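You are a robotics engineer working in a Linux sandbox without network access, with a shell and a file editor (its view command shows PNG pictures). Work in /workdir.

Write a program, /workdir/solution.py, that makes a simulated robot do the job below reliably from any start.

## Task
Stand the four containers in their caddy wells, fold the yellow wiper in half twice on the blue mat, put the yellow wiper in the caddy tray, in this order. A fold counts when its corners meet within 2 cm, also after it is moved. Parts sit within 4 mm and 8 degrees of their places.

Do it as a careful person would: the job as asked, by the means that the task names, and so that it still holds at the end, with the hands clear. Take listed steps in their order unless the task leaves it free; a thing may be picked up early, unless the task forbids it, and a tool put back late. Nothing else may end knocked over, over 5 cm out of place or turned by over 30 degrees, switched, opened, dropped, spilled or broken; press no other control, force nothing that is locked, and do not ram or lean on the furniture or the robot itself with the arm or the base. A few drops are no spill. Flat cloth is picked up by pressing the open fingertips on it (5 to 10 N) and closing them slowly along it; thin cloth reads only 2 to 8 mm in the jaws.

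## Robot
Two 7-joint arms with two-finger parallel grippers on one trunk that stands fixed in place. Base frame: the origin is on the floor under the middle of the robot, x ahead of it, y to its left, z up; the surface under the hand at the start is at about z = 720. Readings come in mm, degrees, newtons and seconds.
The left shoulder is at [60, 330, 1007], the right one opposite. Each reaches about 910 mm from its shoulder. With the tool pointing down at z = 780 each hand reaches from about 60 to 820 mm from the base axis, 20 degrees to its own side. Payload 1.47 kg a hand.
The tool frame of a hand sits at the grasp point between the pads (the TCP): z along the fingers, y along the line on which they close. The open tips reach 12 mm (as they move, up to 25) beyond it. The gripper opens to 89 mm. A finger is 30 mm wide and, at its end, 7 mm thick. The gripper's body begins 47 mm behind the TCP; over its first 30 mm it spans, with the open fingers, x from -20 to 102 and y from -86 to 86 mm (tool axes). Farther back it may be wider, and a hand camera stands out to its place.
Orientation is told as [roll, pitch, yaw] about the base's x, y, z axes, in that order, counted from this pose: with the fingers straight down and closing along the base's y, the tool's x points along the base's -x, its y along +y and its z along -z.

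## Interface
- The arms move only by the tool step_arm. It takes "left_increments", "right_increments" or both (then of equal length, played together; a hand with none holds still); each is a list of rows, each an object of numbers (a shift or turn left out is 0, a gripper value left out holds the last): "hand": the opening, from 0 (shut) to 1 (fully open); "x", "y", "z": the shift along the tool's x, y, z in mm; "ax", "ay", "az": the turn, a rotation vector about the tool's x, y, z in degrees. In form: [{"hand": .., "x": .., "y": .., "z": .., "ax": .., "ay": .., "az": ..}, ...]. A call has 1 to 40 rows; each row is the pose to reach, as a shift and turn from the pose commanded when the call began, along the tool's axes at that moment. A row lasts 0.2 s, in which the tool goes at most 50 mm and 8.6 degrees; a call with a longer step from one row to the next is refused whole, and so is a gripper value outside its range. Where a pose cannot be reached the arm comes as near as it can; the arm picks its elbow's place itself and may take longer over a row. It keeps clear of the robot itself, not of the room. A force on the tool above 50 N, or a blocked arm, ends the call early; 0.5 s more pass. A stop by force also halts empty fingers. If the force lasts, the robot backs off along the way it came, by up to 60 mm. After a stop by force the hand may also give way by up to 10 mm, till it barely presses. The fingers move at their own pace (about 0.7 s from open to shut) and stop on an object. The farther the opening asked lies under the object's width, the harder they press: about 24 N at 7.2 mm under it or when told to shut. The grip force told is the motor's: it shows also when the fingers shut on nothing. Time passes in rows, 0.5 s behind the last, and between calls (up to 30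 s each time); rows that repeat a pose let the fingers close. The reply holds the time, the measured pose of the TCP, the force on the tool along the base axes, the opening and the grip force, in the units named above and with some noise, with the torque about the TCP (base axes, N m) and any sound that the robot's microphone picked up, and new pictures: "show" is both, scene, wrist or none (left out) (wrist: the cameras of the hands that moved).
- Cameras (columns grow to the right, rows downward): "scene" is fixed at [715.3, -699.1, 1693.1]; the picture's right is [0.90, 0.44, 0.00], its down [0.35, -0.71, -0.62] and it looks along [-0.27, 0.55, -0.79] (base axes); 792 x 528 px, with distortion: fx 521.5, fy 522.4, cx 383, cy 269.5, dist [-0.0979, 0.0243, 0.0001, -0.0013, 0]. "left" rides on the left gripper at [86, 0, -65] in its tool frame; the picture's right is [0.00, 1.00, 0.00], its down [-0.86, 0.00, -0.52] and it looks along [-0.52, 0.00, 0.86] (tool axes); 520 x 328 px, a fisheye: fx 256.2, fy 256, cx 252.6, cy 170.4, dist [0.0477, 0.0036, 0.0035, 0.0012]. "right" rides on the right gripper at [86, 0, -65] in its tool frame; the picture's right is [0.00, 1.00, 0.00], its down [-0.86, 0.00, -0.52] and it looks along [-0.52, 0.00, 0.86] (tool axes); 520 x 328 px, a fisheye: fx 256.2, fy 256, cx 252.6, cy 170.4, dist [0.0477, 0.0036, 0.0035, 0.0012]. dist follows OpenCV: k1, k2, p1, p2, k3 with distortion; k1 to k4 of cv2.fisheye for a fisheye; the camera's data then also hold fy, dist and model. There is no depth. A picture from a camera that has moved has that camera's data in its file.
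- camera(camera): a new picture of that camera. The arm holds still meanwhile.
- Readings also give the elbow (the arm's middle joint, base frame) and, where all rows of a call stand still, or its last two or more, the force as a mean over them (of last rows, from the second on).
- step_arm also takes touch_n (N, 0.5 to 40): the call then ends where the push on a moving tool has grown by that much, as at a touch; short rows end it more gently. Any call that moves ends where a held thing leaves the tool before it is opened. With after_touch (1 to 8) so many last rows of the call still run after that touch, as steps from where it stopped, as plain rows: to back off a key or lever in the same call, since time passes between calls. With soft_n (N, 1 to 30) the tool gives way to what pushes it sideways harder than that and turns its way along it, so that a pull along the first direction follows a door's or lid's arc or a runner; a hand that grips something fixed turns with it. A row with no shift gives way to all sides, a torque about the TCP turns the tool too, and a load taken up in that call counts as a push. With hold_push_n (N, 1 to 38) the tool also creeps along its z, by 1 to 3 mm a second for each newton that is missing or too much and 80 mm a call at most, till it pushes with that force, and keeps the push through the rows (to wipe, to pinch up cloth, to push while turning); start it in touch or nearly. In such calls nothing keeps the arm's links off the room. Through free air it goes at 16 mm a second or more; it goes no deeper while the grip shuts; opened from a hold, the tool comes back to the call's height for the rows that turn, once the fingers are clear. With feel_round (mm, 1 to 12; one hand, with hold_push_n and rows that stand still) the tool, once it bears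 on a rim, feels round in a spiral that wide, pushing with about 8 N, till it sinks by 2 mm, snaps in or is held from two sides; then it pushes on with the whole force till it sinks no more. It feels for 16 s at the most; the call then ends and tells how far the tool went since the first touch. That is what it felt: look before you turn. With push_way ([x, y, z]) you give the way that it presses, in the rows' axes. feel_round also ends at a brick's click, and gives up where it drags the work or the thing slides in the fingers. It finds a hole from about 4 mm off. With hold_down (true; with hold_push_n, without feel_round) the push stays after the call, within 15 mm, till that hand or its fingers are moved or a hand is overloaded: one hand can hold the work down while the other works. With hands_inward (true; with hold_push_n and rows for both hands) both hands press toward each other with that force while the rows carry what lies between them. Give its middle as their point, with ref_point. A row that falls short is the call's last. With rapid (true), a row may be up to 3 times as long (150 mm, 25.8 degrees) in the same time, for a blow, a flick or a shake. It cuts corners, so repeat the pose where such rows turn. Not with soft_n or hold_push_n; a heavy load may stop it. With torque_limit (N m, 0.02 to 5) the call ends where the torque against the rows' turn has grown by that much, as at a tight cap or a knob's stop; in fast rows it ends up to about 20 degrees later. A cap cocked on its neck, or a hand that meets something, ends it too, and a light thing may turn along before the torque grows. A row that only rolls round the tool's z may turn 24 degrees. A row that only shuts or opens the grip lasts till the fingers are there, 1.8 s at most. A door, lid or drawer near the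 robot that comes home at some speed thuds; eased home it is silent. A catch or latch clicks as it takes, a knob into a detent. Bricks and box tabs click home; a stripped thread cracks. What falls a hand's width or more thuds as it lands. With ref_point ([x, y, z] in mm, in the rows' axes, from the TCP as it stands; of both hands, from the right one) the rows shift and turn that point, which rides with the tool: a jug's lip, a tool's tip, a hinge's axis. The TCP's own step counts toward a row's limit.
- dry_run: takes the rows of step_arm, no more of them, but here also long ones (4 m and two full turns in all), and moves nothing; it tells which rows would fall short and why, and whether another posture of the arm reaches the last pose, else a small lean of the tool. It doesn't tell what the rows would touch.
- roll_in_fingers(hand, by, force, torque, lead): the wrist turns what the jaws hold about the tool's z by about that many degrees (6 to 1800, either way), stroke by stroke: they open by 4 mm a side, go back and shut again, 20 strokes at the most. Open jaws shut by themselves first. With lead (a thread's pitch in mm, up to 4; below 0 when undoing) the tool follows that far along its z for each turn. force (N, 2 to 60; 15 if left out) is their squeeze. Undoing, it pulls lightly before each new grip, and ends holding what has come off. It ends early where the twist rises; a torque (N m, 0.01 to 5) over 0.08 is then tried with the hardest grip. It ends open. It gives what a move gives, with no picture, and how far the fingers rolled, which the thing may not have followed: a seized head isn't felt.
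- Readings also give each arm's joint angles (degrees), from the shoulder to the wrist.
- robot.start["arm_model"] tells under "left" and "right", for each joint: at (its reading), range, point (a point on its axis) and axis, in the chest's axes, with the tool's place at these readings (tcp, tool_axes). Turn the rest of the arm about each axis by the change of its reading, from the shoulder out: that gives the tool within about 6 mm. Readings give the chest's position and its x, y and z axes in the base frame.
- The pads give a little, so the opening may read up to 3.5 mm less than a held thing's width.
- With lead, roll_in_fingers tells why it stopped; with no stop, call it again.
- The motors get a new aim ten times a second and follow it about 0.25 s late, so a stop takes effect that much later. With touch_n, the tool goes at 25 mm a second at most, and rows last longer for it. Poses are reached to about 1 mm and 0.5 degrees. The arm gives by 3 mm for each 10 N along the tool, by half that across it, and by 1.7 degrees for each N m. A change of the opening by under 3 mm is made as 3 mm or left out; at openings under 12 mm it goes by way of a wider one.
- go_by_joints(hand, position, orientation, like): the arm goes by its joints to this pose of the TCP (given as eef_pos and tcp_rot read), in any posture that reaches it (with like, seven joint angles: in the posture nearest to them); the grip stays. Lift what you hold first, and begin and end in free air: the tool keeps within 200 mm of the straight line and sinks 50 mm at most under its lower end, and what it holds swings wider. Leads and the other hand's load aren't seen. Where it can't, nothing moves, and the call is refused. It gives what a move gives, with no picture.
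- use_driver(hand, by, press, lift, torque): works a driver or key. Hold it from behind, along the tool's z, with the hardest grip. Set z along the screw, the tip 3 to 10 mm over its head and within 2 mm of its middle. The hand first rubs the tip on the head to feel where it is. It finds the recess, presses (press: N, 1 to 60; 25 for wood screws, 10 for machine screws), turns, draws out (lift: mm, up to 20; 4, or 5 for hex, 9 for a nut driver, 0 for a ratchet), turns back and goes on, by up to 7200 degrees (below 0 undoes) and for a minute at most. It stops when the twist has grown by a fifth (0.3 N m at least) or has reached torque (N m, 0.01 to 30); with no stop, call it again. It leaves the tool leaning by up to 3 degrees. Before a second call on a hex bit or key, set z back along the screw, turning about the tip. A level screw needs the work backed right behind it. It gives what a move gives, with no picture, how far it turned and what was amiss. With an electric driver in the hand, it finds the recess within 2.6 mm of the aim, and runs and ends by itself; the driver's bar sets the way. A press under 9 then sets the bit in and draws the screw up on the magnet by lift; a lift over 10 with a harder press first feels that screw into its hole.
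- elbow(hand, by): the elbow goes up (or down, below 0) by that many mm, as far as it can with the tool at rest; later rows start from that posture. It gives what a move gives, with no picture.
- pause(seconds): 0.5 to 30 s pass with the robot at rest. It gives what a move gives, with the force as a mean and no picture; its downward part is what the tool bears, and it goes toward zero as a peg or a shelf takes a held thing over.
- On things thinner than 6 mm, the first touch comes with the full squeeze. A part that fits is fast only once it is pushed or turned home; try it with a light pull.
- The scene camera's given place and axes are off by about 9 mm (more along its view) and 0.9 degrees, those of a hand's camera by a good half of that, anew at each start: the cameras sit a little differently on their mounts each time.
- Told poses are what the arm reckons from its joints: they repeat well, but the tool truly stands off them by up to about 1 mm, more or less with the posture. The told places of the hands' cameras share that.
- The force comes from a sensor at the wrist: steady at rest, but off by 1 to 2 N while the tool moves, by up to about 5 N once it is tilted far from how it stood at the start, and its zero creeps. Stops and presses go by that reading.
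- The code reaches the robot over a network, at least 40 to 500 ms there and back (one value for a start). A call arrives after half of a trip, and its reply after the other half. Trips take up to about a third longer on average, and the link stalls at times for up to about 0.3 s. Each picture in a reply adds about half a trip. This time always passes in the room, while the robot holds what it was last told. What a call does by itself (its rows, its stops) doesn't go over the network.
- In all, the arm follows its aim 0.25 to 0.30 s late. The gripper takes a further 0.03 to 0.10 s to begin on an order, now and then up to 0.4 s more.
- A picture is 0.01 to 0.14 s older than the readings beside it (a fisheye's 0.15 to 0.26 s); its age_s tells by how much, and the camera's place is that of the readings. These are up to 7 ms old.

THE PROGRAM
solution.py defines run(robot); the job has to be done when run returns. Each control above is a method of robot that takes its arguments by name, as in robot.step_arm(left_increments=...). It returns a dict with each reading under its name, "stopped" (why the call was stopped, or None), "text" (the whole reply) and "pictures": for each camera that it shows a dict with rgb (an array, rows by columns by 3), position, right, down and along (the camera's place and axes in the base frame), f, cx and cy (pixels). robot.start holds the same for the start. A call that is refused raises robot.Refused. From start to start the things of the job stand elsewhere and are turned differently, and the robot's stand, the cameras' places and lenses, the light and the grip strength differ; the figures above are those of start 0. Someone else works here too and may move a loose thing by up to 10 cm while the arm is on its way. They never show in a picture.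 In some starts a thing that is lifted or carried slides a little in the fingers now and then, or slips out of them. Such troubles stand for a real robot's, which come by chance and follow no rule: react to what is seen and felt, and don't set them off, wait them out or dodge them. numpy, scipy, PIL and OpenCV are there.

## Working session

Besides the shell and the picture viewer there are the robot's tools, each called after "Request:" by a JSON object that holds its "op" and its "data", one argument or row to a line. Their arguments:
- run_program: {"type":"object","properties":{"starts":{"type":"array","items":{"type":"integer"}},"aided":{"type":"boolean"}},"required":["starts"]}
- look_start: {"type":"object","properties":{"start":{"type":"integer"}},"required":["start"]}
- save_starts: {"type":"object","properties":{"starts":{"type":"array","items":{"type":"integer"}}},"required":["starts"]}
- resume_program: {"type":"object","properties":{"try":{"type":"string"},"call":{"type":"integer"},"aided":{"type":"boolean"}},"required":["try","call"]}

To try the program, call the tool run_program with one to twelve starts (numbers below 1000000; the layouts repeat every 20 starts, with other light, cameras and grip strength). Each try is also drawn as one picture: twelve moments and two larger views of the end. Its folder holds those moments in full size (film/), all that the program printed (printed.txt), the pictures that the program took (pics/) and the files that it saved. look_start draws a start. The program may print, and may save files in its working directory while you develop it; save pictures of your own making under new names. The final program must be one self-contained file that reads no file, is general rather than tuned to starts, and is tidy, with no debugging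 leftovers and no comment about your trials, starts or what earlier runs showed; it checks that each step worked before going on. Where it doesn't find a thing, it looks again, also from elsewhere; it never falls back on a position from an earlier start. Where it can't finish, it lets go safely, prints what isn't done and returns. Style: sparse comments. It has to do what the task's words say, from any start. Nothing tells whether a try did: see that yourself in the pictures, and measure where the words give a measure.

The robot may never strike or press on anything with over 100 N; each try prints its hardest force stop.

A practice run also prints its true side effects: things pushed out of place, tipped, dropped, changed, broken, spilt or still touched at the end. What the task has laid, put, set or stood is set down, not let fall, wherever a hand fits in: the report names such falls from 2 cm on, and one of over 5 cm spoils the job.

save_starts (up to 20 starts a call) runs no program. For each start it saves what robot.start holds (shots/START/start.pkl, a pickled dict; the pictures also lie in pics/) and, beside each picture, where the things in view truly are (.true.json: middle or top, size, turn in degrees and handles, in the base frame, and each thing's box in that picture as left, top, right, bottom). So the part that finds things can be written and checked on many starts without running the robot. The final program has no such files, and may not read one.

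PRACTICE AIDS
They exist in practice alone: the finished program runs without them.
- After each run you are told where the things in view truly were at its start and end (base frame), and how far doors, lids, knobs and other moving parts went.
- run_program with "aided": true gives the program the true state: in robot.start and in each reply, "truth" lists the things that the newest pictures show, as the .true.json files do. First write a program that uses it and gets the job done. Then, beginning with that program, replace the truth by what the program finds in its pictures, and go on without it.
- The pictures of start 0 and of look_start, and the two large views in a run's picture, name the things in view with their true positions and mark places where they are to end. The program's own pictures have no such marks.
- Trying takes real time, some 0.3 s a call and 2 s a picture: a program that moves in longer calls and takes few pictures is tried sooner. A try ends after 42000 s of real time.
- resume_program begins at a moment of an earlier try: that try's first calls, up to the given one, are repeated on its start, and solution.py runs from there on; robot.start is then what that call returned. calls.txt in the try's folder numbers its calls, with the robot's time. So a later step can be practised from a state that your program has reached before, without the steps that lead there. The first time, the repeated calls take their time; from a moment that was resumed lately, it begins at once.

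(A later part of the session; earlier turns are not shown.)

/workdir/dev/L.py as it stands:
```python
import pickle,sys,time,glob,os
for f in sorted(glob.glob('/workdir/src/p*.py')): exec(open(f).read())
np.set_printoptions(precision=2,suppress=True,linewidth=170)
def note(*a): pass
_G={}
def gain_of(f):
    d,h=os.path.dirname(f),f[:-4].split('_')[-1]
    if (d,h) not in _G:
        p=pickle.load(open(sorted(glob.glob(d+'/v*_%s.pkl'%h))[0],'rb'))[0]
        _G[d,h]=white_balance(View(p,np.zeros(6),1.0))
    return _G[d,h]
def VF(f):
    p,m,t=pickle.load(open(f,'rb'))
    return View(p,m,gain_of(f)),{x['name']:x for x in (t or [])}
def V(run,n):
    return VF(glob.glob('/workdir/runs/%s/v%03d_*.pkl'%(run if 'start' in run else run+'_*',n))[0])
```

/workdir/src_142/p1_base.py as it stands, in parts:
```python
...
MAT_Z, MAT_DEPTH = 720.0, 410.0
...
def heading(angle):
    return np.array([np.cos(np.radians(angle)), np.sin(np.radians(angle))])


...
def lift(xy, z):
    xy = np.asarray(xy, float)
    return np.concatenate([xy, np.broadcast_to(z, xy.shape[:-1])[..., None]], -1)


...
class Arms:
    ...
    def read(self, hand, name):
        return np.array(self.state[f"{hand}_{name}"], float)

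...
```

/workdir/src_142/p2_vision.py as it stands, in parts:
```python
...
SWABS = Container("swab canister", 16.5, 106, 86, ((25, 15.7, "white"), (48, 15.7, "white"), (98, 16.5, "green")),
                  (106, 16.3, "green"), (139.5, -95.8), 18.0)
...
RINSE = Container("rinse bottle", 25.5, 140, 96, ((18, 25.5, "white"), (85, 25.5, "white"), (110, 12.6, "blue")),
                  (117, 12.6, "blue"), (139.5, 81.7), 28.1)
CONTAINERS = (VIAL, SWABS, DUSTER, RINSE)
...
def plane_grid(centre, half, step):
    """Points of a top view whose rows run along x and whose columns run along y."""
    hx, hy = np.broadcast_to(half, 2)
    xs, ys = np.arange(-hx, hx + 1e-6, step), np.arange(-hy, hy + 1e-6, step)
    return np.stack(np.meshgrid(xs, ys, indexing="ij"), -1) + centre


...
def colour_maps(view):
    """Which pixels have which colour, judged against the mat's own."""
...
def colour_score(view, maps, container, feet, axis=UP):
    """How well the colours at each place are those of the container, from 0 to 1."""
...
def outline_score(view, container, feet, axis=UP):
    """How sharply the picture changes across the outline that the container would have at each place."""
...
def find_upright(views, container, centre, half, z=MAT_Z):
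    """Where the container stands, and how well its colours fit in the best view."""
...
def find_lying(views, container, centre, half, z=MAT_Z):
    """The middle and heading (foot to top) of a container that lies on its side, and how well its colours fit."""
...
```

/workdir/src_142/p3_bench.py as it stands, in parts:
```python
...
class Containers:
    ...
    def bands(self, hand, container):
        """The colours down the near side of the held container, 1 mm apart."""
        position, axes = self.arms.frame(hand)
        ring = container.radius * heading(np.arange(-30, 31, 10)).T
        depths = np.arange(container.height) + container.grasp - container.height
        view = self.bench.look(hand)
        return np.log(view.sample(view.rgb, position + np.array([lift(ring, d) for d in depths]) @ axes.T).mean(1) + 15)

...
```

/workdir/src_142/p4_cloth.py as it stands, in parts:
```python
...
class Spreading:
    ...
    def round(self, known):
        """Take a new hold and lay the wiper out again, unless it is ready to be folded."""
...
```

```bash
cd /workdir; cat dev/t12.py; grep -v "^  T \|^  elbow" runs/142_start50/log.txt | sed -n 1,140p | cut -c1-200
```

```text
exec(open('/workdir/dev/L.py').read())
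import re
names={c.name:c for c in CONTAINERS}; n=bad=0; t0=time.time()
for f in sorted(glob.glob('/workdir/runs/*/log.txt')):
    run=f.split('/')[-2]
    for l in open(f):
        m=re.match(r"  lying\? (.*?) \[(.*?)\] (\S+) (\S+) \('v(\d+)', (.*)\)",l)
        if not m or m[6]=='None' or int(run[:3])<100: continue
        try: v,t=V(run,int(m[5]))
        except Exception: continue
        c=names[m[1]]; T=t.get(c.name)
        if not T or T.get('tilt',0)<60: continue
        mid=np.array(m[2].split(),float); z=T['centre'][2]-c.radius
        p,a,fit=find_lying([v],c,mid,110,724 if z>722.5 else 720)
        e=p-T['centre'][:2]; n+=1
        if norm(e)>6 or norm(eval(m[6]))>6 or abs(wrap(a-float(m[3])))>10: print(run,m[5],c.name,'old',m[6],m[3],m[4],'new',e,a,round(fit,2),'z',z,T['tilt'])
print(n,(time.time()-t0)/n)
survey {'left': [1.05, 1.0, 0.96], 'right': [1.06, 1.0, 0.98]} {'left': array([-1.4,  2.5, -3. ,  0.2,  0.4,  0.4]), 'right': array([ 3.6, -3.7,  7.2, -0.1, -0.1,  0.2])} 479.99 [ 420.7 -339.9    0.1]
  see lens fluid vial [502.6 161. ] 0.93 ('v6', [-0.4, -0.0])
  see swab canister [549.4 109.4] 0.96 ('v6', [0.4, 0.4])
  see duster can [368.7 359.1] 0.91 ('v6', [0.7, -0.9])
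  see rinse bottle [488.6 322.3] 0.88 ('v6', [-0.4, -0.7])
STAND swab canister 21.60
  see lens fluid vial [503.1 161.3] 0.82 ('v7', [0.1, 0.3])
  over swab canister [549.9 109.4] 0.95 ('v7', [0.9, 0.4])
  near swab canister [549.9 109.5] 0.98 ('v8', [0.9, 0.5]) yaw 270.00 gap 25.88
  grip right 32.50 21.9 [0.4 0.1 0.1]
  route [[549.0, 109.0, 874.0, 270.0, 0.0, 0.0], [555.0, -163.0, 874.0, 270.0, 0.0, 0.0], [560.0, -436.0, 874.0, 270.0, 0.0, 0.0]]
  sag 0
  sag 0
  caddy [ 0.2 -0.2 -0.1] 0.42
  down True [ 0.3 -0.2 -0.2  0.  -0.1  0.2] [0.3 0.  0.6]
STAND lens fluid vial 59.90
  see rinse bottle [501.7 213.6] 0.05 ('v13', [12.7, -109.4])
  over lens fluid vial [503.2 162. ] 0.82 ('v13', [0.2, 1.0])
  near lens fluid vial [503.2 162.1] 0.89 ('v14', [0.2, 1.1]) yaw 270.00 gap 56.37
  grip right 22.90 27.4 [0.1 0.  0.3]
  route [[504.0, 162.0, 869.0, 270.0, 0.0, 0.0], [532.0, -79.0, 869.0, 270.0, 0.0, 0.0], [560.0, -320.0, 869.0, 270.0, 0.0, 0.0]]
  sag 0
  sag 0
  caddy [ 0.4 -0.3 -0. ] 0.62
  down True [ 0.3  0.1 -0.3  0.   0.1  0.2] [ 0.5 -0.2  0.2]
STAND rinse bottle 90.70
  see duster can [369.7 358.3] 0.99 ('v19', [1.7, -1.7])
  over rinse bottle [489.3 321.8] 0.98 ('v19', [0.3, -1.2])
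  near rinse bottle [489.4 321.6] 0.98 ('v20', [0.4, -1.4]) yaw 180.00 gap 82.01
  grip left 49.10 21.4 [0.  0.2 0.1]
  route [[489.0, 322.0, 834.0, 180.0, 0.0, 0.0], [470.0, 273.0, 834.0, 180.0, 0.0, 0.0], [450.0, 225.0, 834.0, 180.0, 0.0, 0.0]]
  sag 0
  sag 0
  set True 0.20 [-0.1  0.1 -1.7]
  see duster can [291.1 256.6] 0.37 ('v24', [-76.9, -103.4])
  over rinse bottle [449.8 226.2] 0.99 ('v24', [0.8, 0.2])
  near rinse bottle [449.8 226.4] 0.99 ('v25', [0.8, 0.4]) yaw 270.00 gap 63.63
  grip right 49.10 21.0 [ 0.  -0.1  0.2]
  route [[449.0, 227.0, 884.0, 270.0, 0.0, 0.0], [504.0, -16.0, 884.0, 270.0, 0.0, 0.0], [560.0, -258.0, 884.0, 270.0, 0.0, 0.0]]
  sag 0
  SHORT stopped in row 8 (right hand): the held thing left the tool; the commanded pose is now the measured one [[379, 550, 1020, 180, 0, 0], [562, -260, 884, 270, 0, 0]] t 141.10
TROUBLE a move ended early (stopped in row 8 (right hand): the held thing left the tool; the comma [ 379.3  549.9 1020.2  179.9   -0.1    0. ] [ 561.5 -259.5  883.8  270.     0.1    0.3] 141.10
  seated? rinse bottle [  6.  -11.4] 0.24
  seated? rinse bottle [-15.6 -20. ] 0.24
  lying? rinse bottle [ 617.9 -335. ] 323.00 0.84 ('v30', [-4.1, -1.0])
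STAND duster can 164.60
  over duster can [369.3 358.7] 0.90 ('v31', [1.3, -1.3])
  near duster can [369.6 358.7] 0.89 ('v32', [1.6, -1.3]) yaw 180.00 gap 100.00
  grip left 40.30 22.7 [0.  0.1 0.2]
  route [[369.0, 359.0, 830.0, 180.0, 0.0, 0.0], [357.0, 322.0, 830.0, 180.0, 0.0, 0.0], [345.0, 285.0, 830.0, 180.0, 0.0, 0.0]]
  sag 17
TROUBLE the duster can slipped [369.5 358.6 830.3 179.6   0.2  -0.3] [ 378.8 -478.4 1021.3  179.7   -0.3    0.2] 180.80
  seated? duster can [-16. -16.] 0.00
  see duster can [368.3 358.3] 0.95 ('v36', [0.3, -0.7])
STAND duster can 191.30
  over duster can [367.4 357.4] 0.78 ('v37', [-0.6, -1.6])
  near duster can [367.4 357.4] 0.79 ('v38', [-0.6, -1.6]) yaw 120.00 gap 100.00
  grip left 40.80 23.6 [0.1 0.1 0.6]
  route [[367.0, 358.0, 830.0, 120.0, 0.0, 0.0], [356.0, 321.0, 830.0, 120.0, 0.0, 0.0], [345.0, 285.0, 830.0, 120.0, 0.0, 0.0]]
  sag 0
  sag 0
  set True 0.70 [-0.1  0.4  0.5]
  over duster can [347.2 286.4] 0.87 ('v42', [1.2, 0.4])
  near duster can [347.4 287. ] 0.94 ('v43', [1.4, 1.0]) yaw 210.00 gap 100.00
  grip right 40.80 22.5 [ 0.5 -0.3  0.4]
  route [[348.0, 287.0, 880.0, 210.0, 0.0, 0.0], [510.0, -344.0, 880.0, 240.0, 0.0, 0.0], [560.0, -376.0, 880.0, 270.0, 0.0, 0.0]]
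  sag 0
  sag 0
  caddy [-0.1 -0.2 -0. ] 0.38
  down True [-0.4 -0.4  5.7  0.   0.2  0.3] [-0.5  0.   1.1]
STAND rinse bottle 252.50
  lying? rinse bottle [ 684.4 -371.1] 161.00 0.93 ('v48', [62.4, -37.1])
  lying? rinse bottle [ 626.7 -341.9] 320.00 0.99 ('v49', [4.7, -7.9])
  lying? rinse bottle [ 685.9 -365.9] 170.00 0.97 ('v50', [63.9, -31.9])
TROUBLE the rinse bottle cannot be taken where it lies [ 381.2  550.3 1020.3  179.9   -0.2   -0.2] [ 625.8 -342.1  899.5  320.     0.1    0.1] 268.50
  seated? rinse bottle [-3.3 -7.6] 0.23
  lying? rinse bottle [ 601.3 -314.8] 295.00 0.95 ('v52', [-20.7, 19.2])
STAND rinse bottle 283.30
  lying? rinse bottle [ 611.2 -322.5] 313.00 0.68 ('v53', [-10.8, 11.5])
TROUBLE the rinse bottle cannot be taken where it lies [ 381.2  550.3 1020.3  179.9   -0.2   -0.2] [ 601.2 -314.3  900.2  295.2    0.1    0.1] 288.90
  seated? rinse bottle [-4.1 -7.3] 0.24
  lying? rinse bottle [ 625.  -336.3] 316.00 0.88 ('v55', [3.0, -2.3])
STAND rinse bottle 302.80
  lying? rinse bottle [ 686.1 -365.7] 168.00 0.94 ('v56', [64.1, -31.7])
  lying? rinse bottle [ 626.3 -341.6] 322.00 0.99 ('v57', [4.3, -7.6])
  lying? rinse bottle [ 685.6 -366.5] 168.00 0.97 ('v58', [63.6, -32.5])
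TROUBLE the rinse bottle cannot be taken where it lies [ 381.2  550.3 1020.3  179.9   -0.2   -0.2] [ 625.9 -341.3  900.3  322.     0.2    0.2] 321.70
  seated? rinse bottle [-0.1  6.8] 0.24
  seated? rinse bottle [ 15.7 -21.1] 0.16
  seated? rinse bottle [-16. -16.] 0.00
  seated? rinse bottle [-16. -16.] 0.00
  seated? rinse bottle [-16. -16.] 0.00
  seated? rinse bottle [-10.6 -17.5] 0.24
  lying? rinse bottle [ 599.8 -315.4] 298.00 0.94 ('v65', [-22.2, 18.6])
STAND rinse bottle 363.20
  lying? rinse bottle [ 611.9 -322.4] 313.00 0.70 ('v66', [-10.1, 11.6])
TROUBLE the rinse bottle cannot be taken where it lies [ 380.4  550.  1019.8  180.1    0.1   -0.2] [ 599.8 -315.6  899.5  297.9    0.1   -0.2] 368.80
  seated? rinse bottle [0.9 6.6] 0.24
  seated? rinse bottle [ 14.6 -21. ] 0.16
  seated? rinse bottle [-16. -16.] 0.00
  seated? rinse bottle [-16. -16.] 0.00
  seated? rinse bottle [-16. -16.] 0.00
  seated? rinse bottle [-10.  -17.8] 0.24
  lying? rinse bottle [ 625.  -336.3] 315.00 0.88 ('v73', [3.0, -2.3])
STAND rinse bottle 405.10
  lying? rinse bottle [ 612.3 -317.6] 314.00 0.79 ('v74', [-9.7, 16.4])
  lying? rinse bottle [ 611.  -319.5] 312.00 0.76 ('v75', [-11.0, 14.5])
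TROUBLE the rinse bottle is not in the fingers [ 381.2  549.5 1020.6  179.9   -0.3   -0.2] [ 611.7 -320.   814.9  312.1   -0.2   -0.1] 420.20
  seated? rinse bottle [10.7 10.4] 0.20
  lying? rinse bottle [ 618.6 -334.6] 324.00 0.82 ('v77', [-3.4, -0.6])
STAND rinse bottle 433.00
  lying? rinse bottle [ 614.3 -315.6] 314.00 0.81 ('v78', [-7.7, 18.4])
  lying? rinse bottle [ 612.5 -319.5] 314.00 0.75 ('v79', [-9.5, 14.5])
TROUBLE the rinse bottle cannot be taken where it lies [ 381.2  549.6 1020.6  179.9   -0.3   -0.2] [ 614.8 -316.   900.5  314.     0.     0. ] 440.90
  seated? rinse bottle [11.  10.9] 0.20
  lying? rinse bottle [ 618.2 -334.9] 324.00 0.83 ('v81', [-3.8, -0.9])
STAND rinse bottle 452.80
  lying? rinse bottle [ 613.9 -316.9] 313.00 0.77 ('v82', [-8.1, 17.1])
  lying? rinse bottle [ 610.  -319.9] 310.00 0.70 ('v83', [-12.0, 14.1])
TROUBLE the rinse bottle cannot be taken where it lies [ 381.2  549.5 1020.6  179.9   -0.3   -0.2] [ 614.  -316.9  900.   312.9    0.1    0. ] 460.70
  seated? rinse bottle [-4.7 -7.6] 0.24
  lying? rinse bottle [ 602.8 -314.4] 294.00 0.91 ('v85', [-19.2, 19.6])
STAND rinse bottle 474.80
  lying? rinse bottle [ 611.  -322.7] 313.00 0.73 ('v86', [-11.0, 11.3])
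TROUBLE the rinse bottle cannot be taken where it lies [ 381.2  549.5 1020.6  179.9   -0.3   -0.2] [ 602.2 -314.5  899.9  293.9    0.    -0.1] 480.30
  seated? rinse bottle [-4.1 -7.2] 0.24
  lying? rinse bottle [ 625.  -336.3] 316.00 0.89 ('v88', [3.0, -2.3])
STAND rinse bottle 494.20
  lying? rinse bottle [ 686.1 -365.7] 168.00 0.95 ('v89', [64.1, -31.7])
  lying? rinse bottle [ 626.3 -341.6] 322.00 1.00 ('v90', [4.3, -7.6])
  lying? rinse bottle [ 684.8 -366.6] 164.00 0.96 ('v91', [62.8, -32.6])
TROUBLE the rinse bottle cannot be taken where it lies [ 381.2  549.5 1020.6  179.9   -0.3   -0.2] [ 626.2 -341.9  900.1  321.9   -0.1    0. ] 512.90
  seated? rinse bottle [2.7 5.2] 0.24
  seated? rinse bottle [ 14.6 -20.6] 0.16
  seated? rinse bottle [-16. -16.] 0.00
  seated? rinse bottle [-16. -16.] 0.00
  seated? rinse bottle [-16. -16.] 0.00
  seated? rinse bottle [-4.7 -7.2] 0.24
  lying? rinse bottle [ 625.  -336.3] 316.00 0.89 ('v98', [3.0, -2.3])
STAND rinse bottle 553.60
```

```bash
cd /workdir; cat dev/vm.py; python3 dev/vm.py 142_start50:48,49,50,52,53,74,75,77,78; grep -v "^  T \|^  elbow" runs/142_start42/log.txt | sed -n 75,100p | cut -c1-200
```

```text
import sys,glob,pickle,cv2,numpy as np
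# vm.py run:n,n run:n ...
ims=[]
for a in sys.argv[1:]:
    r,ns=a.split(':')
    run=sorted(glob.glob('/workdir/runs/'+r+('' if 'start' in r else '_*')))[0]
    for n in ns.split(','):
        f=glob.glob(run+'/v%03d_*.pkl'%int(n))
        if not f: continue
        f=f[0]
        im=cv2.resize(pickle.load(open(f,'rb'))[0]['rgb'][...,::-1],(390,246),interpolation=cv2.INTER_AREA)
        cv2.putText(im,r+' '+f.split('/')[-1][:-4],(3,14),0,.5,(0,0,255),1); ims.append(im)
c=min(4,len(ims))
while len(ims)%c: ims.append(ims[0]*0)
cv2.imwrite('/workdir/dev/m.png',np.vstack([np.hstack(ims[i:i+c]) for i in range(0,len(ims),c)]))
STAND swab canister 314.80
  lying? swab canister [ 709.9 -276. ] 34.00 1.00 ('v53', [12.9, 10.0])
  lying? swab canister [ 743.2 -241.3] 233.00 1.00 ('v54', [46.2, 44.7])
  lying? swab canister [ 732.9 -268.7] 193.00 1.00 ('v55', [35.9, 17.3])
TROUBLE the swab canister cannot be taken where it lies [ 379.5  550.1 1020.1  180.2   -0.2    0. ] [ 743.  -242.   900.6   52.7    0.1   -0.1] 330.10
  seated? swab canister [-16. -16.] 0.00
  lying? swab canister [ 657.6 -196.4] 274.00 0.34 ('v57', [-39.4, 89.6])
  see swab canister [ 696.5 -286.1] 0.98 ('v57', [-0.5, -0.1])
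STAND swab canister 342.20
  over swab canister [ 696.  -284.8] 0.95 ('v58', [-1.0, 1.2])
  near swab canister [ 695.5 -284.6] 0.96 ('v59', [-1.5, 1.4]) yaw 320.00 gap 20.60
  grip right 32.00 27.7 [ 0.4 -1.   0.1]
  route [[696.0, -284.0, 874.0, 320.0, 0.0, 0.0], [680.0, -529.0, 874.0, 295.0, 0.0, 0.0], [610.0, -535.0, 874.0, 270.0, 0.0, 0.0]]
  sag 0
  sag 1
  caddy [ 0.9  0.6 -0.1] 0.20
  down True [ 0.5  0.1 27.1  0.  -0.3  0.2] [ 0.3 -0.8 -0.1]
  sag 42
  caddy [-0.4 -0.   0. ] 0.62
  seated? lens fluid vial [1.3 0.8] 0.98
  seated? swab canister [-0.5 -0.7] 0.93
  seated? duster can [-0.3 -1.1] 0.94
  seated? rinse bottle [0.8 0.3] 0.98
CLOTH 4 380.80 530.37 [ 470.6 -439.3   -0. ]
ROUND 0 t 380.80 {}
  HOLD left [493.3 -66.7] 77.82 0.00 depth 24 true (3, [6.0, 93.0])
```

View /workdir/dev/m.png

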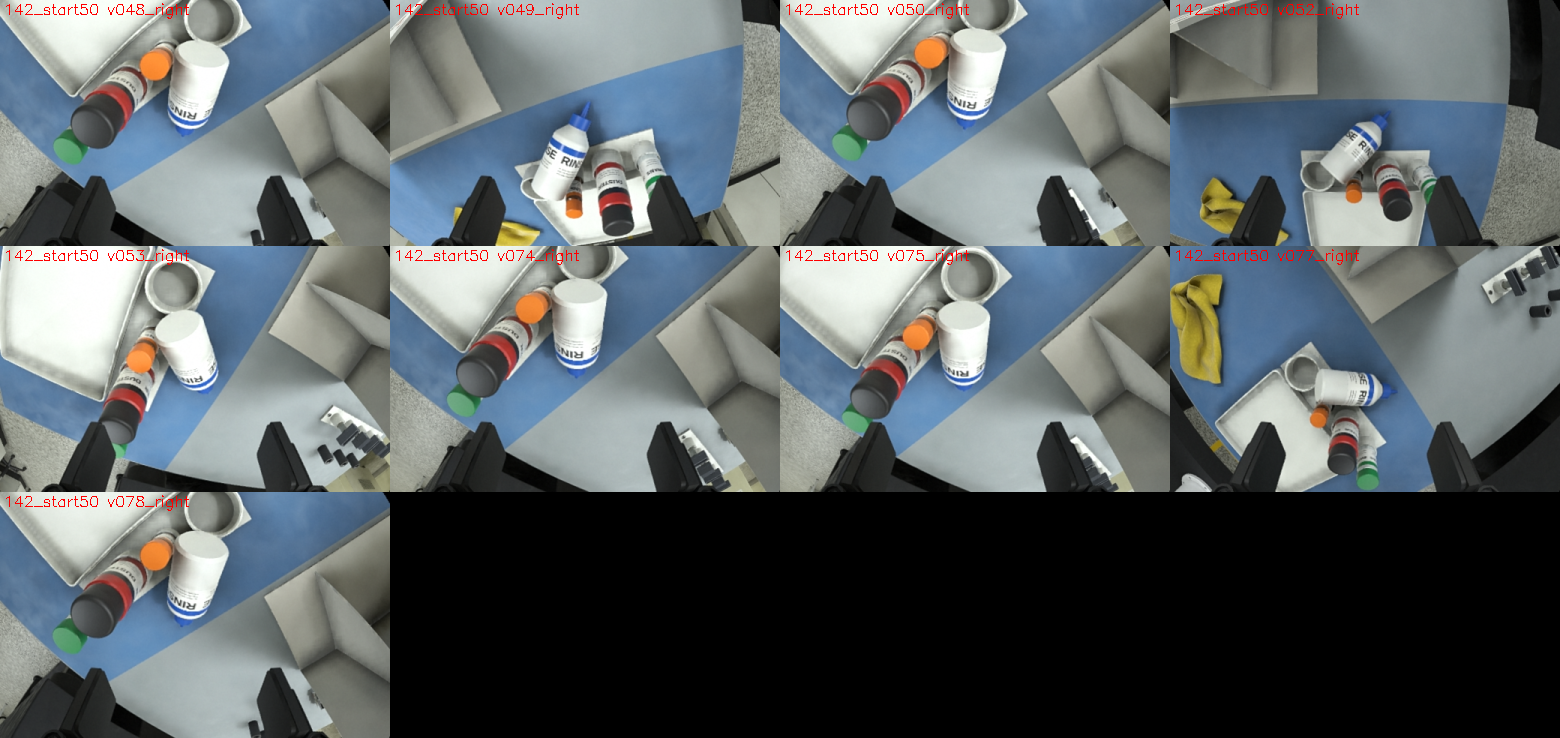

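```bash
cd /workdir; cat > dev/t26.py <<'E'
exec(open('/workdir/dev/L.py').read())
r='142_start50'
print(V(r,48)[1]['rinse bottle'])
for ns in [(48,),(49,),(48,49),(52,),(52,53),(29,30),(30,48),(73,74),(77,78),(49,53),(49,52),(48,49,52)]:
    t0=time.time()
    vs=[V(r,n)[0] for n in ns]
    print(ns,find_lying(vs,RINSE,np.array([618,-335.]),120),round(time.time()-t0,1))
r='142_start42'
for ns in [(51,),(52,),(51,52),(52,53),(53,54),(54,55)]:
    vs=[V(r,n)[0] for n in ns]
    m,a,f=find_lying(vs,SWABS,np.array([680,-300.]),120)
    u,g=find_upright(vs,SWABS,np.array([680,-300.]),120)
    ax=lift(heading(a),0); feet=lift([m],720+16.5)-ax*53
    print(ns,m,a,[(round(colour_score(v,colour_maps(v),SWABS,feet,ax)[0],2),round(outline_score(v,SWABS,feet,ax)[0],2)) for v in vs],u,[(round(colour_score(v,colour_maps(v),SWABS,lift([u],720.))[0],2),round(outline_score(v,SWABS,lift([u],720.))[0],2)) for v in vs])
E
python3 dev/t26.py | sed 's/np.float[0-9]*//g'
```

```text
{'name': 'rinse bottle', 'centre': [622.0, -334.0, 751.0], 'size': [51.0, 51.0, 140.0], 'yaw': -127.0, 'tilt': 114, 'foot_top_z': [692.0, 810.0]}
(48,) (array([ 684.5 , -371.09]), (161.0), (0.92718306183815)) 1.0
(49,) (array([ 626.63, -341.75]), (321.0), (0.9949378818273544)) 1.0
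(48, 49) (array([ 590.25, -311.37]), (305.0), (0.9970708787441254)) 1.9
(52,) (array([ 625.63, -336.28]), (317.0), (0.8650872856378555)) 1.0
(52, 53) (array([ 611., -323.]), (315.0), (0.6601540148258209)) 1.9
(29, 30) (array([ 617.63, -331.75]), (319.0), (0.752622053027153)) 2.0
(30, 48) (array([ 618.63, -332.75]), (320.0), (0.8059898018836975)) 2.0
(73, 74) (array([ 599.77, -315.08]), (299.0), (0.8864309787750244)) 2.1
(77, 78) (array([ 618.63, -332.75]), (319.0), (0.7222653478384018)) 1.8
(49, 53) (array([ 590.25, -311.37]), (305.0), (0.9970708787441254)) 1.7
(49, 52) (array([ 626.04, -337.96]), (316.0), (0.9968045502901077)) 1.8
(48, 49, 52) (array([ 626.04, -337.96]), (316.0), (0.9968045502901077)) 2.7
(51,) [ 702.05 -294.57] 306.0 [((0.97), (0.4))] [ 689.83 -278.69] [((0.6), (0.59))]
(52,) [ 646.43 -323.05] 26.0 [((1.0), (0.38))] [ 699.22 -283.58] [((0.72), (0.66))]
(51, 52) [ 649.14 -325.2 ] 31.0 [((0.38), (0.36)), ((1.0), (0.36))] [ 696.75 -285.62] [((0.83), (0.51)), ((0.96), (0.61))]
(52, 53) [ 710.53 -276.53] 34.0 [((0.21), (0.32)), ((1.0), (0.46))] [ 696.86 -285.65] [((0.96), (0.61)), ((1.0), (0.63))]
(53, 54) [ 753.2  -314.72] 95.0 [((0.99), (0.42)), ((1.0), (0.27))] [ 696.34 -286.02] [((0.99), (0.63)), ((0.94), (0.66))]
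(54, 55) [ 743.04 -237.14] 233.0 [((1.0), (0.38)), ((0.99), (0.22))] [ 696.62 -286.06] [((0.96), (0.66)), ((0.79), (0.66))]
```

```bash
cd /workdir; cat > dev/t27.py <<'E'
exec(open('/workdir/dev/L.py').read())
import re
PRI=float(sys.argv[1])
def resting(container, middles, angle, tilt, z):
    flat, up = heading(tilt)
    axis = lift(flat * heading(angle), up)
    body = 90 if container is RINSE else container.height
    foot = max(container.radius * flat - min(body * up, 0), -container.height * up)
    return lift(middles - axis[:2] * container.height / 2, z + foot), axis
def find_lying2(views, container, centre, half, z=MAT_Z):
    maps = [colour_maps(v) for v in views]

    def search(grid, angles, tilts, outline=2, pivot=0.0):
        best = (-1.0,)
        for angle, tilt in itertools.product(angles, tilts):
            middles = grid.reshape(-1, 2) - pivot * heading(angle)
            feet, axis = resting(container, middles, angle, tilt, z)
            fits = [colour_score(v, m, container, feet, axis) for v, m in zip(views, maps)]
            score = sum(fit ** 3 + (outline and outline * outline_score(v, container, feet, axis))
                        for v, fit in zip(views, fits))/len(views) - PRI*abs(tilt)
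            k = score.argmax()
            best = max(best, (score[k], *middles[k], angle, tilt, max(fit[k] for fit in fits)))
        return np.array(best[1:3]), best[3], best[4], best[5], best[0]

    middle, angle, *_ = search(plane_grid(centre, half, 8.0), np.arange(0, 360, 12), [0], 0)
    cap = container.bands[-1][0] - container.height / 2
    middle, angle, tilt, *_ = search(plane_grid(middle + cap * heading(angle), 45, 3.0), np.arange(0, 360, 6), (0,-22,22), 2, cap)
    middle, angle, tilt, *_ = search(plane_grid(middle, 12, 2.0), angle + np.arange(-6, 7, 2), tilt+np.array([-11,0,11]))
    return search(plane_grid(middle, 8, 1.0), angle + np.arange(-2, 2.1), [tilt])
r='142_start50'
for ns in [(48,),(49,),(48,49),(52,),(53,),(52,53),(29,30),(30,48),(74,),(73,74),(77,78),(49,53),(49,52)]:
    t0=time.time()
    vs=[V(r,n)[0] for n in ns]
    m,*o=find_lying2(vs,RINSE,np.array([618,-335.]),120)
    print(ns,m-[622,-334],np.array(o),round(time.time()-t0,1))
names={c.name:c for c in CONTAINERS}
for f in sorted(glob.glob('/workdir/runs/*/log.txt')):
    run=f.split('/')[-2]
    if run==r: continue
    for l in open(f):
        m=re.match(r"  lying\? (.*?) \[(.*?)\] (\S+) (\S+) \('v(\d+)', (.*)\)",l)
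        if not m or m[6]=='None' or int(run[:3])<100: continue
        try: v,t=V(run,int(m[5]))
        except Exception: continue
        c=names[m[1]]; T=t.get(c.name)
        if not T or T.get('tilt',0)<40: continue
        mid=np.array(m[2].split(),float); z=T['centre'][2]-c.radius
        p,a,fit=find_lying([v],c,mid,110); q,*o=find_lying2([v],c,mid,110); q2,*o2=find_lying2([v,V(run,int(m[5])-1)[0]],c,mid,110)
        print(run,m[5],c.name[:5],T['tilt'],z,'old',p-T['centre'][:2],a,'new',q-T['centre'][:2],np.array(o),'two',q2-T['centre'][:2],np.array(o2))
E
timeout 570 python3 dev/t27.py 0.003 | sed 's/np.float[0-9]*//g; s/  */ /g'
```

```text
(48,) [-8.31 11. ] [312. -22. 0.81 1.73] 2.6
(49,) [ 2.6 -0.79] [312. -33. 1. 2.1] 2.6
(48, 49) [0. 0.] [313. -22. 0.99 1.88] 5.2
(52,) [ 0.6 -0.32] [314. -22. 0.98 2.09] 2.4
(53,) [-10.09 11.28] [315. -11. 0.76 1.56] 2.6
(52, 53) [0. 0.] [314. -22. 0.97 1.8 ] 4.7
(29, 30) [0.6 0.21] [315. -22. 0.92 1.8 ] 4.6
(30, 48) [-0.4 0.21] [313. -22. 0.9 1.87] 4.8
(74,) [-0.31 -0. ] [313. -22. 0.82 1.86] 2.3
(73, 74) [0. 0.] [313. -22. 0.97 1.97] 4.8
(77, 78) [-0.4 0.21] [313. -22. 0.91 1.88] 5.0
(49, 53) [0. 0.] [314. -22. 0.99 1.81] 5.2
(49, 52) [2. 0.] [311. -33. 0.99 2.06] 4.9
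112_start13 27 swab 89 723.5 old [-1.32 -1.45] 199.0 new [-0.32 1.55] [202. -11. 1. 2.1] two [-0.32 1.55] [203. -11. 1. 2.04]
112_start13 28 swab 89 723.5 old [-2.32 -1.45] 198.0 new [-2.32 -1.45] [198. 0. 1. 2.27] two [-1.32 -1.45] [199. 0. 1. 2.12]
112_start13 29 swab 89 723.5 old [-2.3 -1.09] 198.0 new [-2.3 -1.09] [198. 0. 1. 2.35] two [-2.3 -1.09] [198. 0. 1. 2.31]
112_start13 31 swab 89 723.5 old [-0.3 -0.09] 198.0 new [ 0.7 -1.09] [197. -11. 1. 2.3] two [-1.3 -0.09] [198. 0. 1. 2.22]
112_start13 32 swab 89 723.5 old [-2.3 -1.09] 198.0 new [-2.3 -1.09] [198. 0. 1. 2.35] two [-0.32 -1.74] [196. -11. 1. 2.27]
112_start13 33 swab 89 723.5 old [-3.3 -2.09] 198.0 new [-3.3 -2.09] [198. 0. 1. 2.28] two [-2.3 -1.09] [198. 0. 1. 2.31]
112_start13 34 swab 89 723.5 old [-2.32 -0.45] 198.0 new [-2.32 -0.45] [198. 0. 1. 2.38] two [-2.32 -1.45] [198. 0. 1. 2.28]
112_start13 36 swab 89 723.5 old [-1.32 -0.45] 198.0 new [-0.32 -0.45] [197. -11. 0.99 2.27] two [-0.3 -0.09] [198. 0. 1. 2.2]
112_start13 37 swab 89 723.5 old [-2.32 -1.45] 198.0 new [-2.32 -1.45] [198. 0. 1. 2.28] two [-0.3 -1.09] [198. -11. 1. 2.21]
112_start13 39 swab 89 723.5 old [-1.3 -1.09] 198.0 new [-0.3 -1.09] [197. -11. 1. 2.3] two [-1.3 -1.09] [198. 0. 1. 2.16]
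112_start13 40 swab 89 723.5 old [-2.3 -1.09] 198.0 new [-2.3 -1.09] [198. 0. 1. 2.27] two [-0.3 -1.09] [198. -11. 1. 2.22]
112_start13 42 swab 89 723.5 old [-1.3 -0.09] 198.0 new [-0.3 -1.09] [197. -11. 1. 2.29] two [-1.3 -1.09] [198. 0. 1. 2.16]
112_start13 43 swab 89 723.5 old [-2.32 -1.45] 198.0 new [-2.32 -1.45] [198. 0. 1. 2.27] two [-0.3 -1.09] [197. -11. 1. 2.22]
112_start13 45 swab 89 723.5 old [-0.3 -1.09] 198.0 new [-0.3 0.91] [200. -11. 1. 2.14] two [-1.3 -1.09] [198. 0. 1. 2.15]
112_start13 46 swab 89 723.5 old [-2.3 -1.09] 198.0 new [-2.3 -1.09] [198. 0. 1. 2.27] two [-1.3 -1.09] [198. 0. 1. 2.17]
112_start13 48 swab 89 723.5 old [-1.32 -1.45] 198.0 new [-0.32 0.55] [200. -11. 1. 2.17] two [ 0.68 -1.45] [197. -11. 1. 2.17]
112_start13 49 swab 89 723.5 old [-2.32 -1.45] 198.0 new [-2.32 -1.45] [198. 0. 1. 2.25] two [-1.32 -1.45] [198. 0. 1. 2.16]
112_start13 51 swab 89 723.5 old [-1.3 -1.09] 198.0 new [-1.3 -1.09] [198. 0. 1. 2.25] two [-0.3 -0.09] [198. 0. 1. 2.21]
112_start13 52 swab 89 723.5 old [-2.32 -1.45] 198.0 new [-2.32 -1.45] [198. 0. 1. 2.28] two [-1.3 -1.09] [198. 0. 1. 2.25]
115_start19 11 lens 90 720.5 old [-0.6 -1. ] 107.0 new [-0.6 -2. ] [107. -11. 0.99 2.28] two [-0.6 -1. ] [107. 0. 0.98 2.3 ]
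115_start19 40 lens 90 720.5 old [-0.6 -1. ] 107.0 new [-0.6 -2. ] [106. -11. 0.99 2.32] two [-0.6 -1. ] [107. 0. 0.99 2.33]
115_start19 42 lens 90 720.5 old [-0.6 -1. ] 107.0 new [-0.6 -2. ] [106. -22. 0.98 2.34] two [-0.55 -1.56] [107. 0. 0.98 2.33]
115_start19 44 lens 90 720.5 old [-0.6 -1. ] 106.0 new [-0.6 -2. ] [107. -11. 0.99 2.28] two [-0.6 -1. ] [107. 0. 0.98 2.23]
115_start19 46 lens 90 720.5 old [-0.6 -1. ] 106.0 new [-0.6 -2. ] [106. -11. 0.99 2.3 ] two [-0.6 -1. ] [107. 0. 0.99 2.25]
115_start19 48 lens 90 720.5 old [-0.6 -1. ] 106.0 new [-0.6 -2. ] [107. -11. 0.99 2.27] two [-0.6 -1. ] [107. 0. 0.99 2.3 ]
115_start19 50 lens 90 720.5 old [-0.6 -1. ] 107.0 new [-0.6 -2. ] [107. -11. 0.99 2.29] two [-0.6 -1. ] [107. 0. 0.99 2.3 ]
115_start19 52 lens 90 720.5 old [-0.6 -1. ] 106.0 new [-0.6 -2. ] [106. -11. 0.99 2.33] two [-0.6 -1. ] [107. 0. 0.99 2.32]
115_start8 22 swab 89 719.5 old [-0.3 -3. ] 70.0 new [ 0.7 -2. ] [ 72. -11. 1. 2.22] two [-0.3 -3. ] [70. 0. 0.99 1.99]
115_start8 33 swab 89 719.5 old [-1.32 -1.24] 70.0 new [-1.32 -1.24] [70. 0. 1. 2.39] two [-1.32 -1.24] [70. 0. 1. 1.2]
115_start8 34 swab 89 719.5 old [ 0.03 -1.67] 135.0 new [ 0.03 -1.67] [135. 0. 1. 2.51] two [75.7 4. ] [70. 0. 1. 1.31]
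116_start3 28 duste 90 720.5 old [-1.2 2. ] 324.0 new [-1.2 2. ] [324. 0. 1. 2.27] two [-1.2 2. ] [324. 0. 1. 2.29]
116_start3 42 duste 90 720.5 old [-1.2 2. ] 324.0 new [-1.2 2. ] [324. 0. 1. 2.19] two [-1.2 2. ] [324. 0. 1. 1.1]
116_start3 44 duste 90 720.5 old [-3.2 3. ] 324.0 new [-3.2 3. ] [324. 0. 0.99 2.24] two [-2.2 2. ] [324. 0. 1. 2.25]
116_start3 45 duste 90 720.5 old [-3.2 2. ] 324.0 new [-3.2 2. ] [324. 0. 1. 2.18] two [-3.2 2. ] [324. 0. 1. 2.19]
116_start3 46 duste 90 720.5 old [3.8 1. ] 179.0 new [3.8 1. ] [179. 0. 1. 2.36] two [-12.2 -19. ] [324. 0. 1. 1.28]
116_start5 24 swab 89 719.5 old [0.4 2.31] 295.0 new [1.4 5.31] [293. -11. 1. 2.47] two [-0.6 4.31] [295. 0. 0.99 2.47]
116_start5 51 swab 89 719.5 old [0.48 1.47] 295.0 new [0.48 1.47] [295. 0. 1. 2.49] two [0.48 1.47] [295. 0. 1. 1.72]
116_start5 52 swab 89 719.5 old [-0.2 -1. ] 135.0 new [-0.2 -1. ] [135. 0. 1. 2.51] two [-0.2 -1. ] [135. 0. 1. 1.26]
116_start5 53 swab 89 719.5 old [-0.9 -1.25] 90.0 new [-0.9 -1.25] [90. 0. 1. 2.46] two [-0.9 -1.25] [90. 0. 1. 1.46]
116_start8 36 lens 90 720.5 old [ 2.7 -3. ] 109.0 new [ 2.7 -3. ] [109. 0. 0.97 2.23] two [ 4.12 -1.69] [112. -11. 0.98 2.25]
116_start8 37 lens 90 720.5 old [ 2.02 -0.98] 110.0 new [ 2.02 -0.98] [110. 0. 0.99 2.19] two [ 2.02 -0.98] [110. 0. 0.99 2.16]
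116_start8 38 lens 90 720.5 old [-0.3 -1. ] 109.0 new [ 0.7 -4. ] [109. -11. 1. 2.29] two [ 0.7 -1. ] [110. 0. 0.98 2.04]
116_start8 44 lens 90 720.5 old [-0.3 -2. ] 38.0 new [3.7 0. ] [217. -11. 0.97 2.28] two [2.7 1. ] [219. 0. 0.98 2.25]
116_start8 45 lens 90 720.5 old [ 0.7 -2. ] 39.0 new [ 0.7 -2. ] [39. 0. 1. 2.19] two [-0.3 -2. ] [39. 0. 0.99 2.18]
116_start8 46 lens 90 720.5 old [-1.3 0. ] 38.0 new [0.7 1. ] [218. 0. 0.99 2.25] two [-0.3 -1. ] [39. 0. 0.98 2.05]
116_start8 47 lens 90 720.5 old [ 0.7 -2. ] 38.0 new [ 0.7 -2. ] [38. 0. 0.99 2.2 ] two [2.7 1. ] [218. 0. 0.98 2.1 ]
116_start8 49 lens 90 720.5 old [-0.3 -2. ] 38.0 new [ 2.7 -1. ] [36. 11. 0.97 2.17] two [-0.3 -2. ] [38. 0. 0.98 2.19]
116_start8 50 lens 90 720.5 old [-1.3 0. ] 38.0 new [0.7 1. ] [218. 0. 1. 2.28] two [-0.3 0. ] [39. 0. 0.99 2.17]
116_start8 51 lens 90 720.5 old [ 0.7 -2. ] 38.0 new [ 0.7 -2. ] [38. 0. 0.99 2.2 ] two [3.7 2. ] [219. 0. 0.98 2.09]
116_start8 52 lens 90 720.5 old [-0.3 -1. ] 315.0 new [-0.3 -1. ] [315. 0. 1. 2.23] two [-0.4 -1.42] [314. 0. 1. 1.34]
116_start8 53 lens 90 719.5 old [-1.46 -1.02] 314.0 new [ 0.54 -3.02] [135. 0. 0.99 2.37] two [-2.14 -1.98] [315. 0. 1. 2.07]
116_start8 54 lens 90 719.5 old [0.01 0.85] 315.0 new [ 1.01 -0.15] [315. -22. 0.97 2.24] two [-0.73 -0.57] [315. 0. 0.99 2.08]
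```

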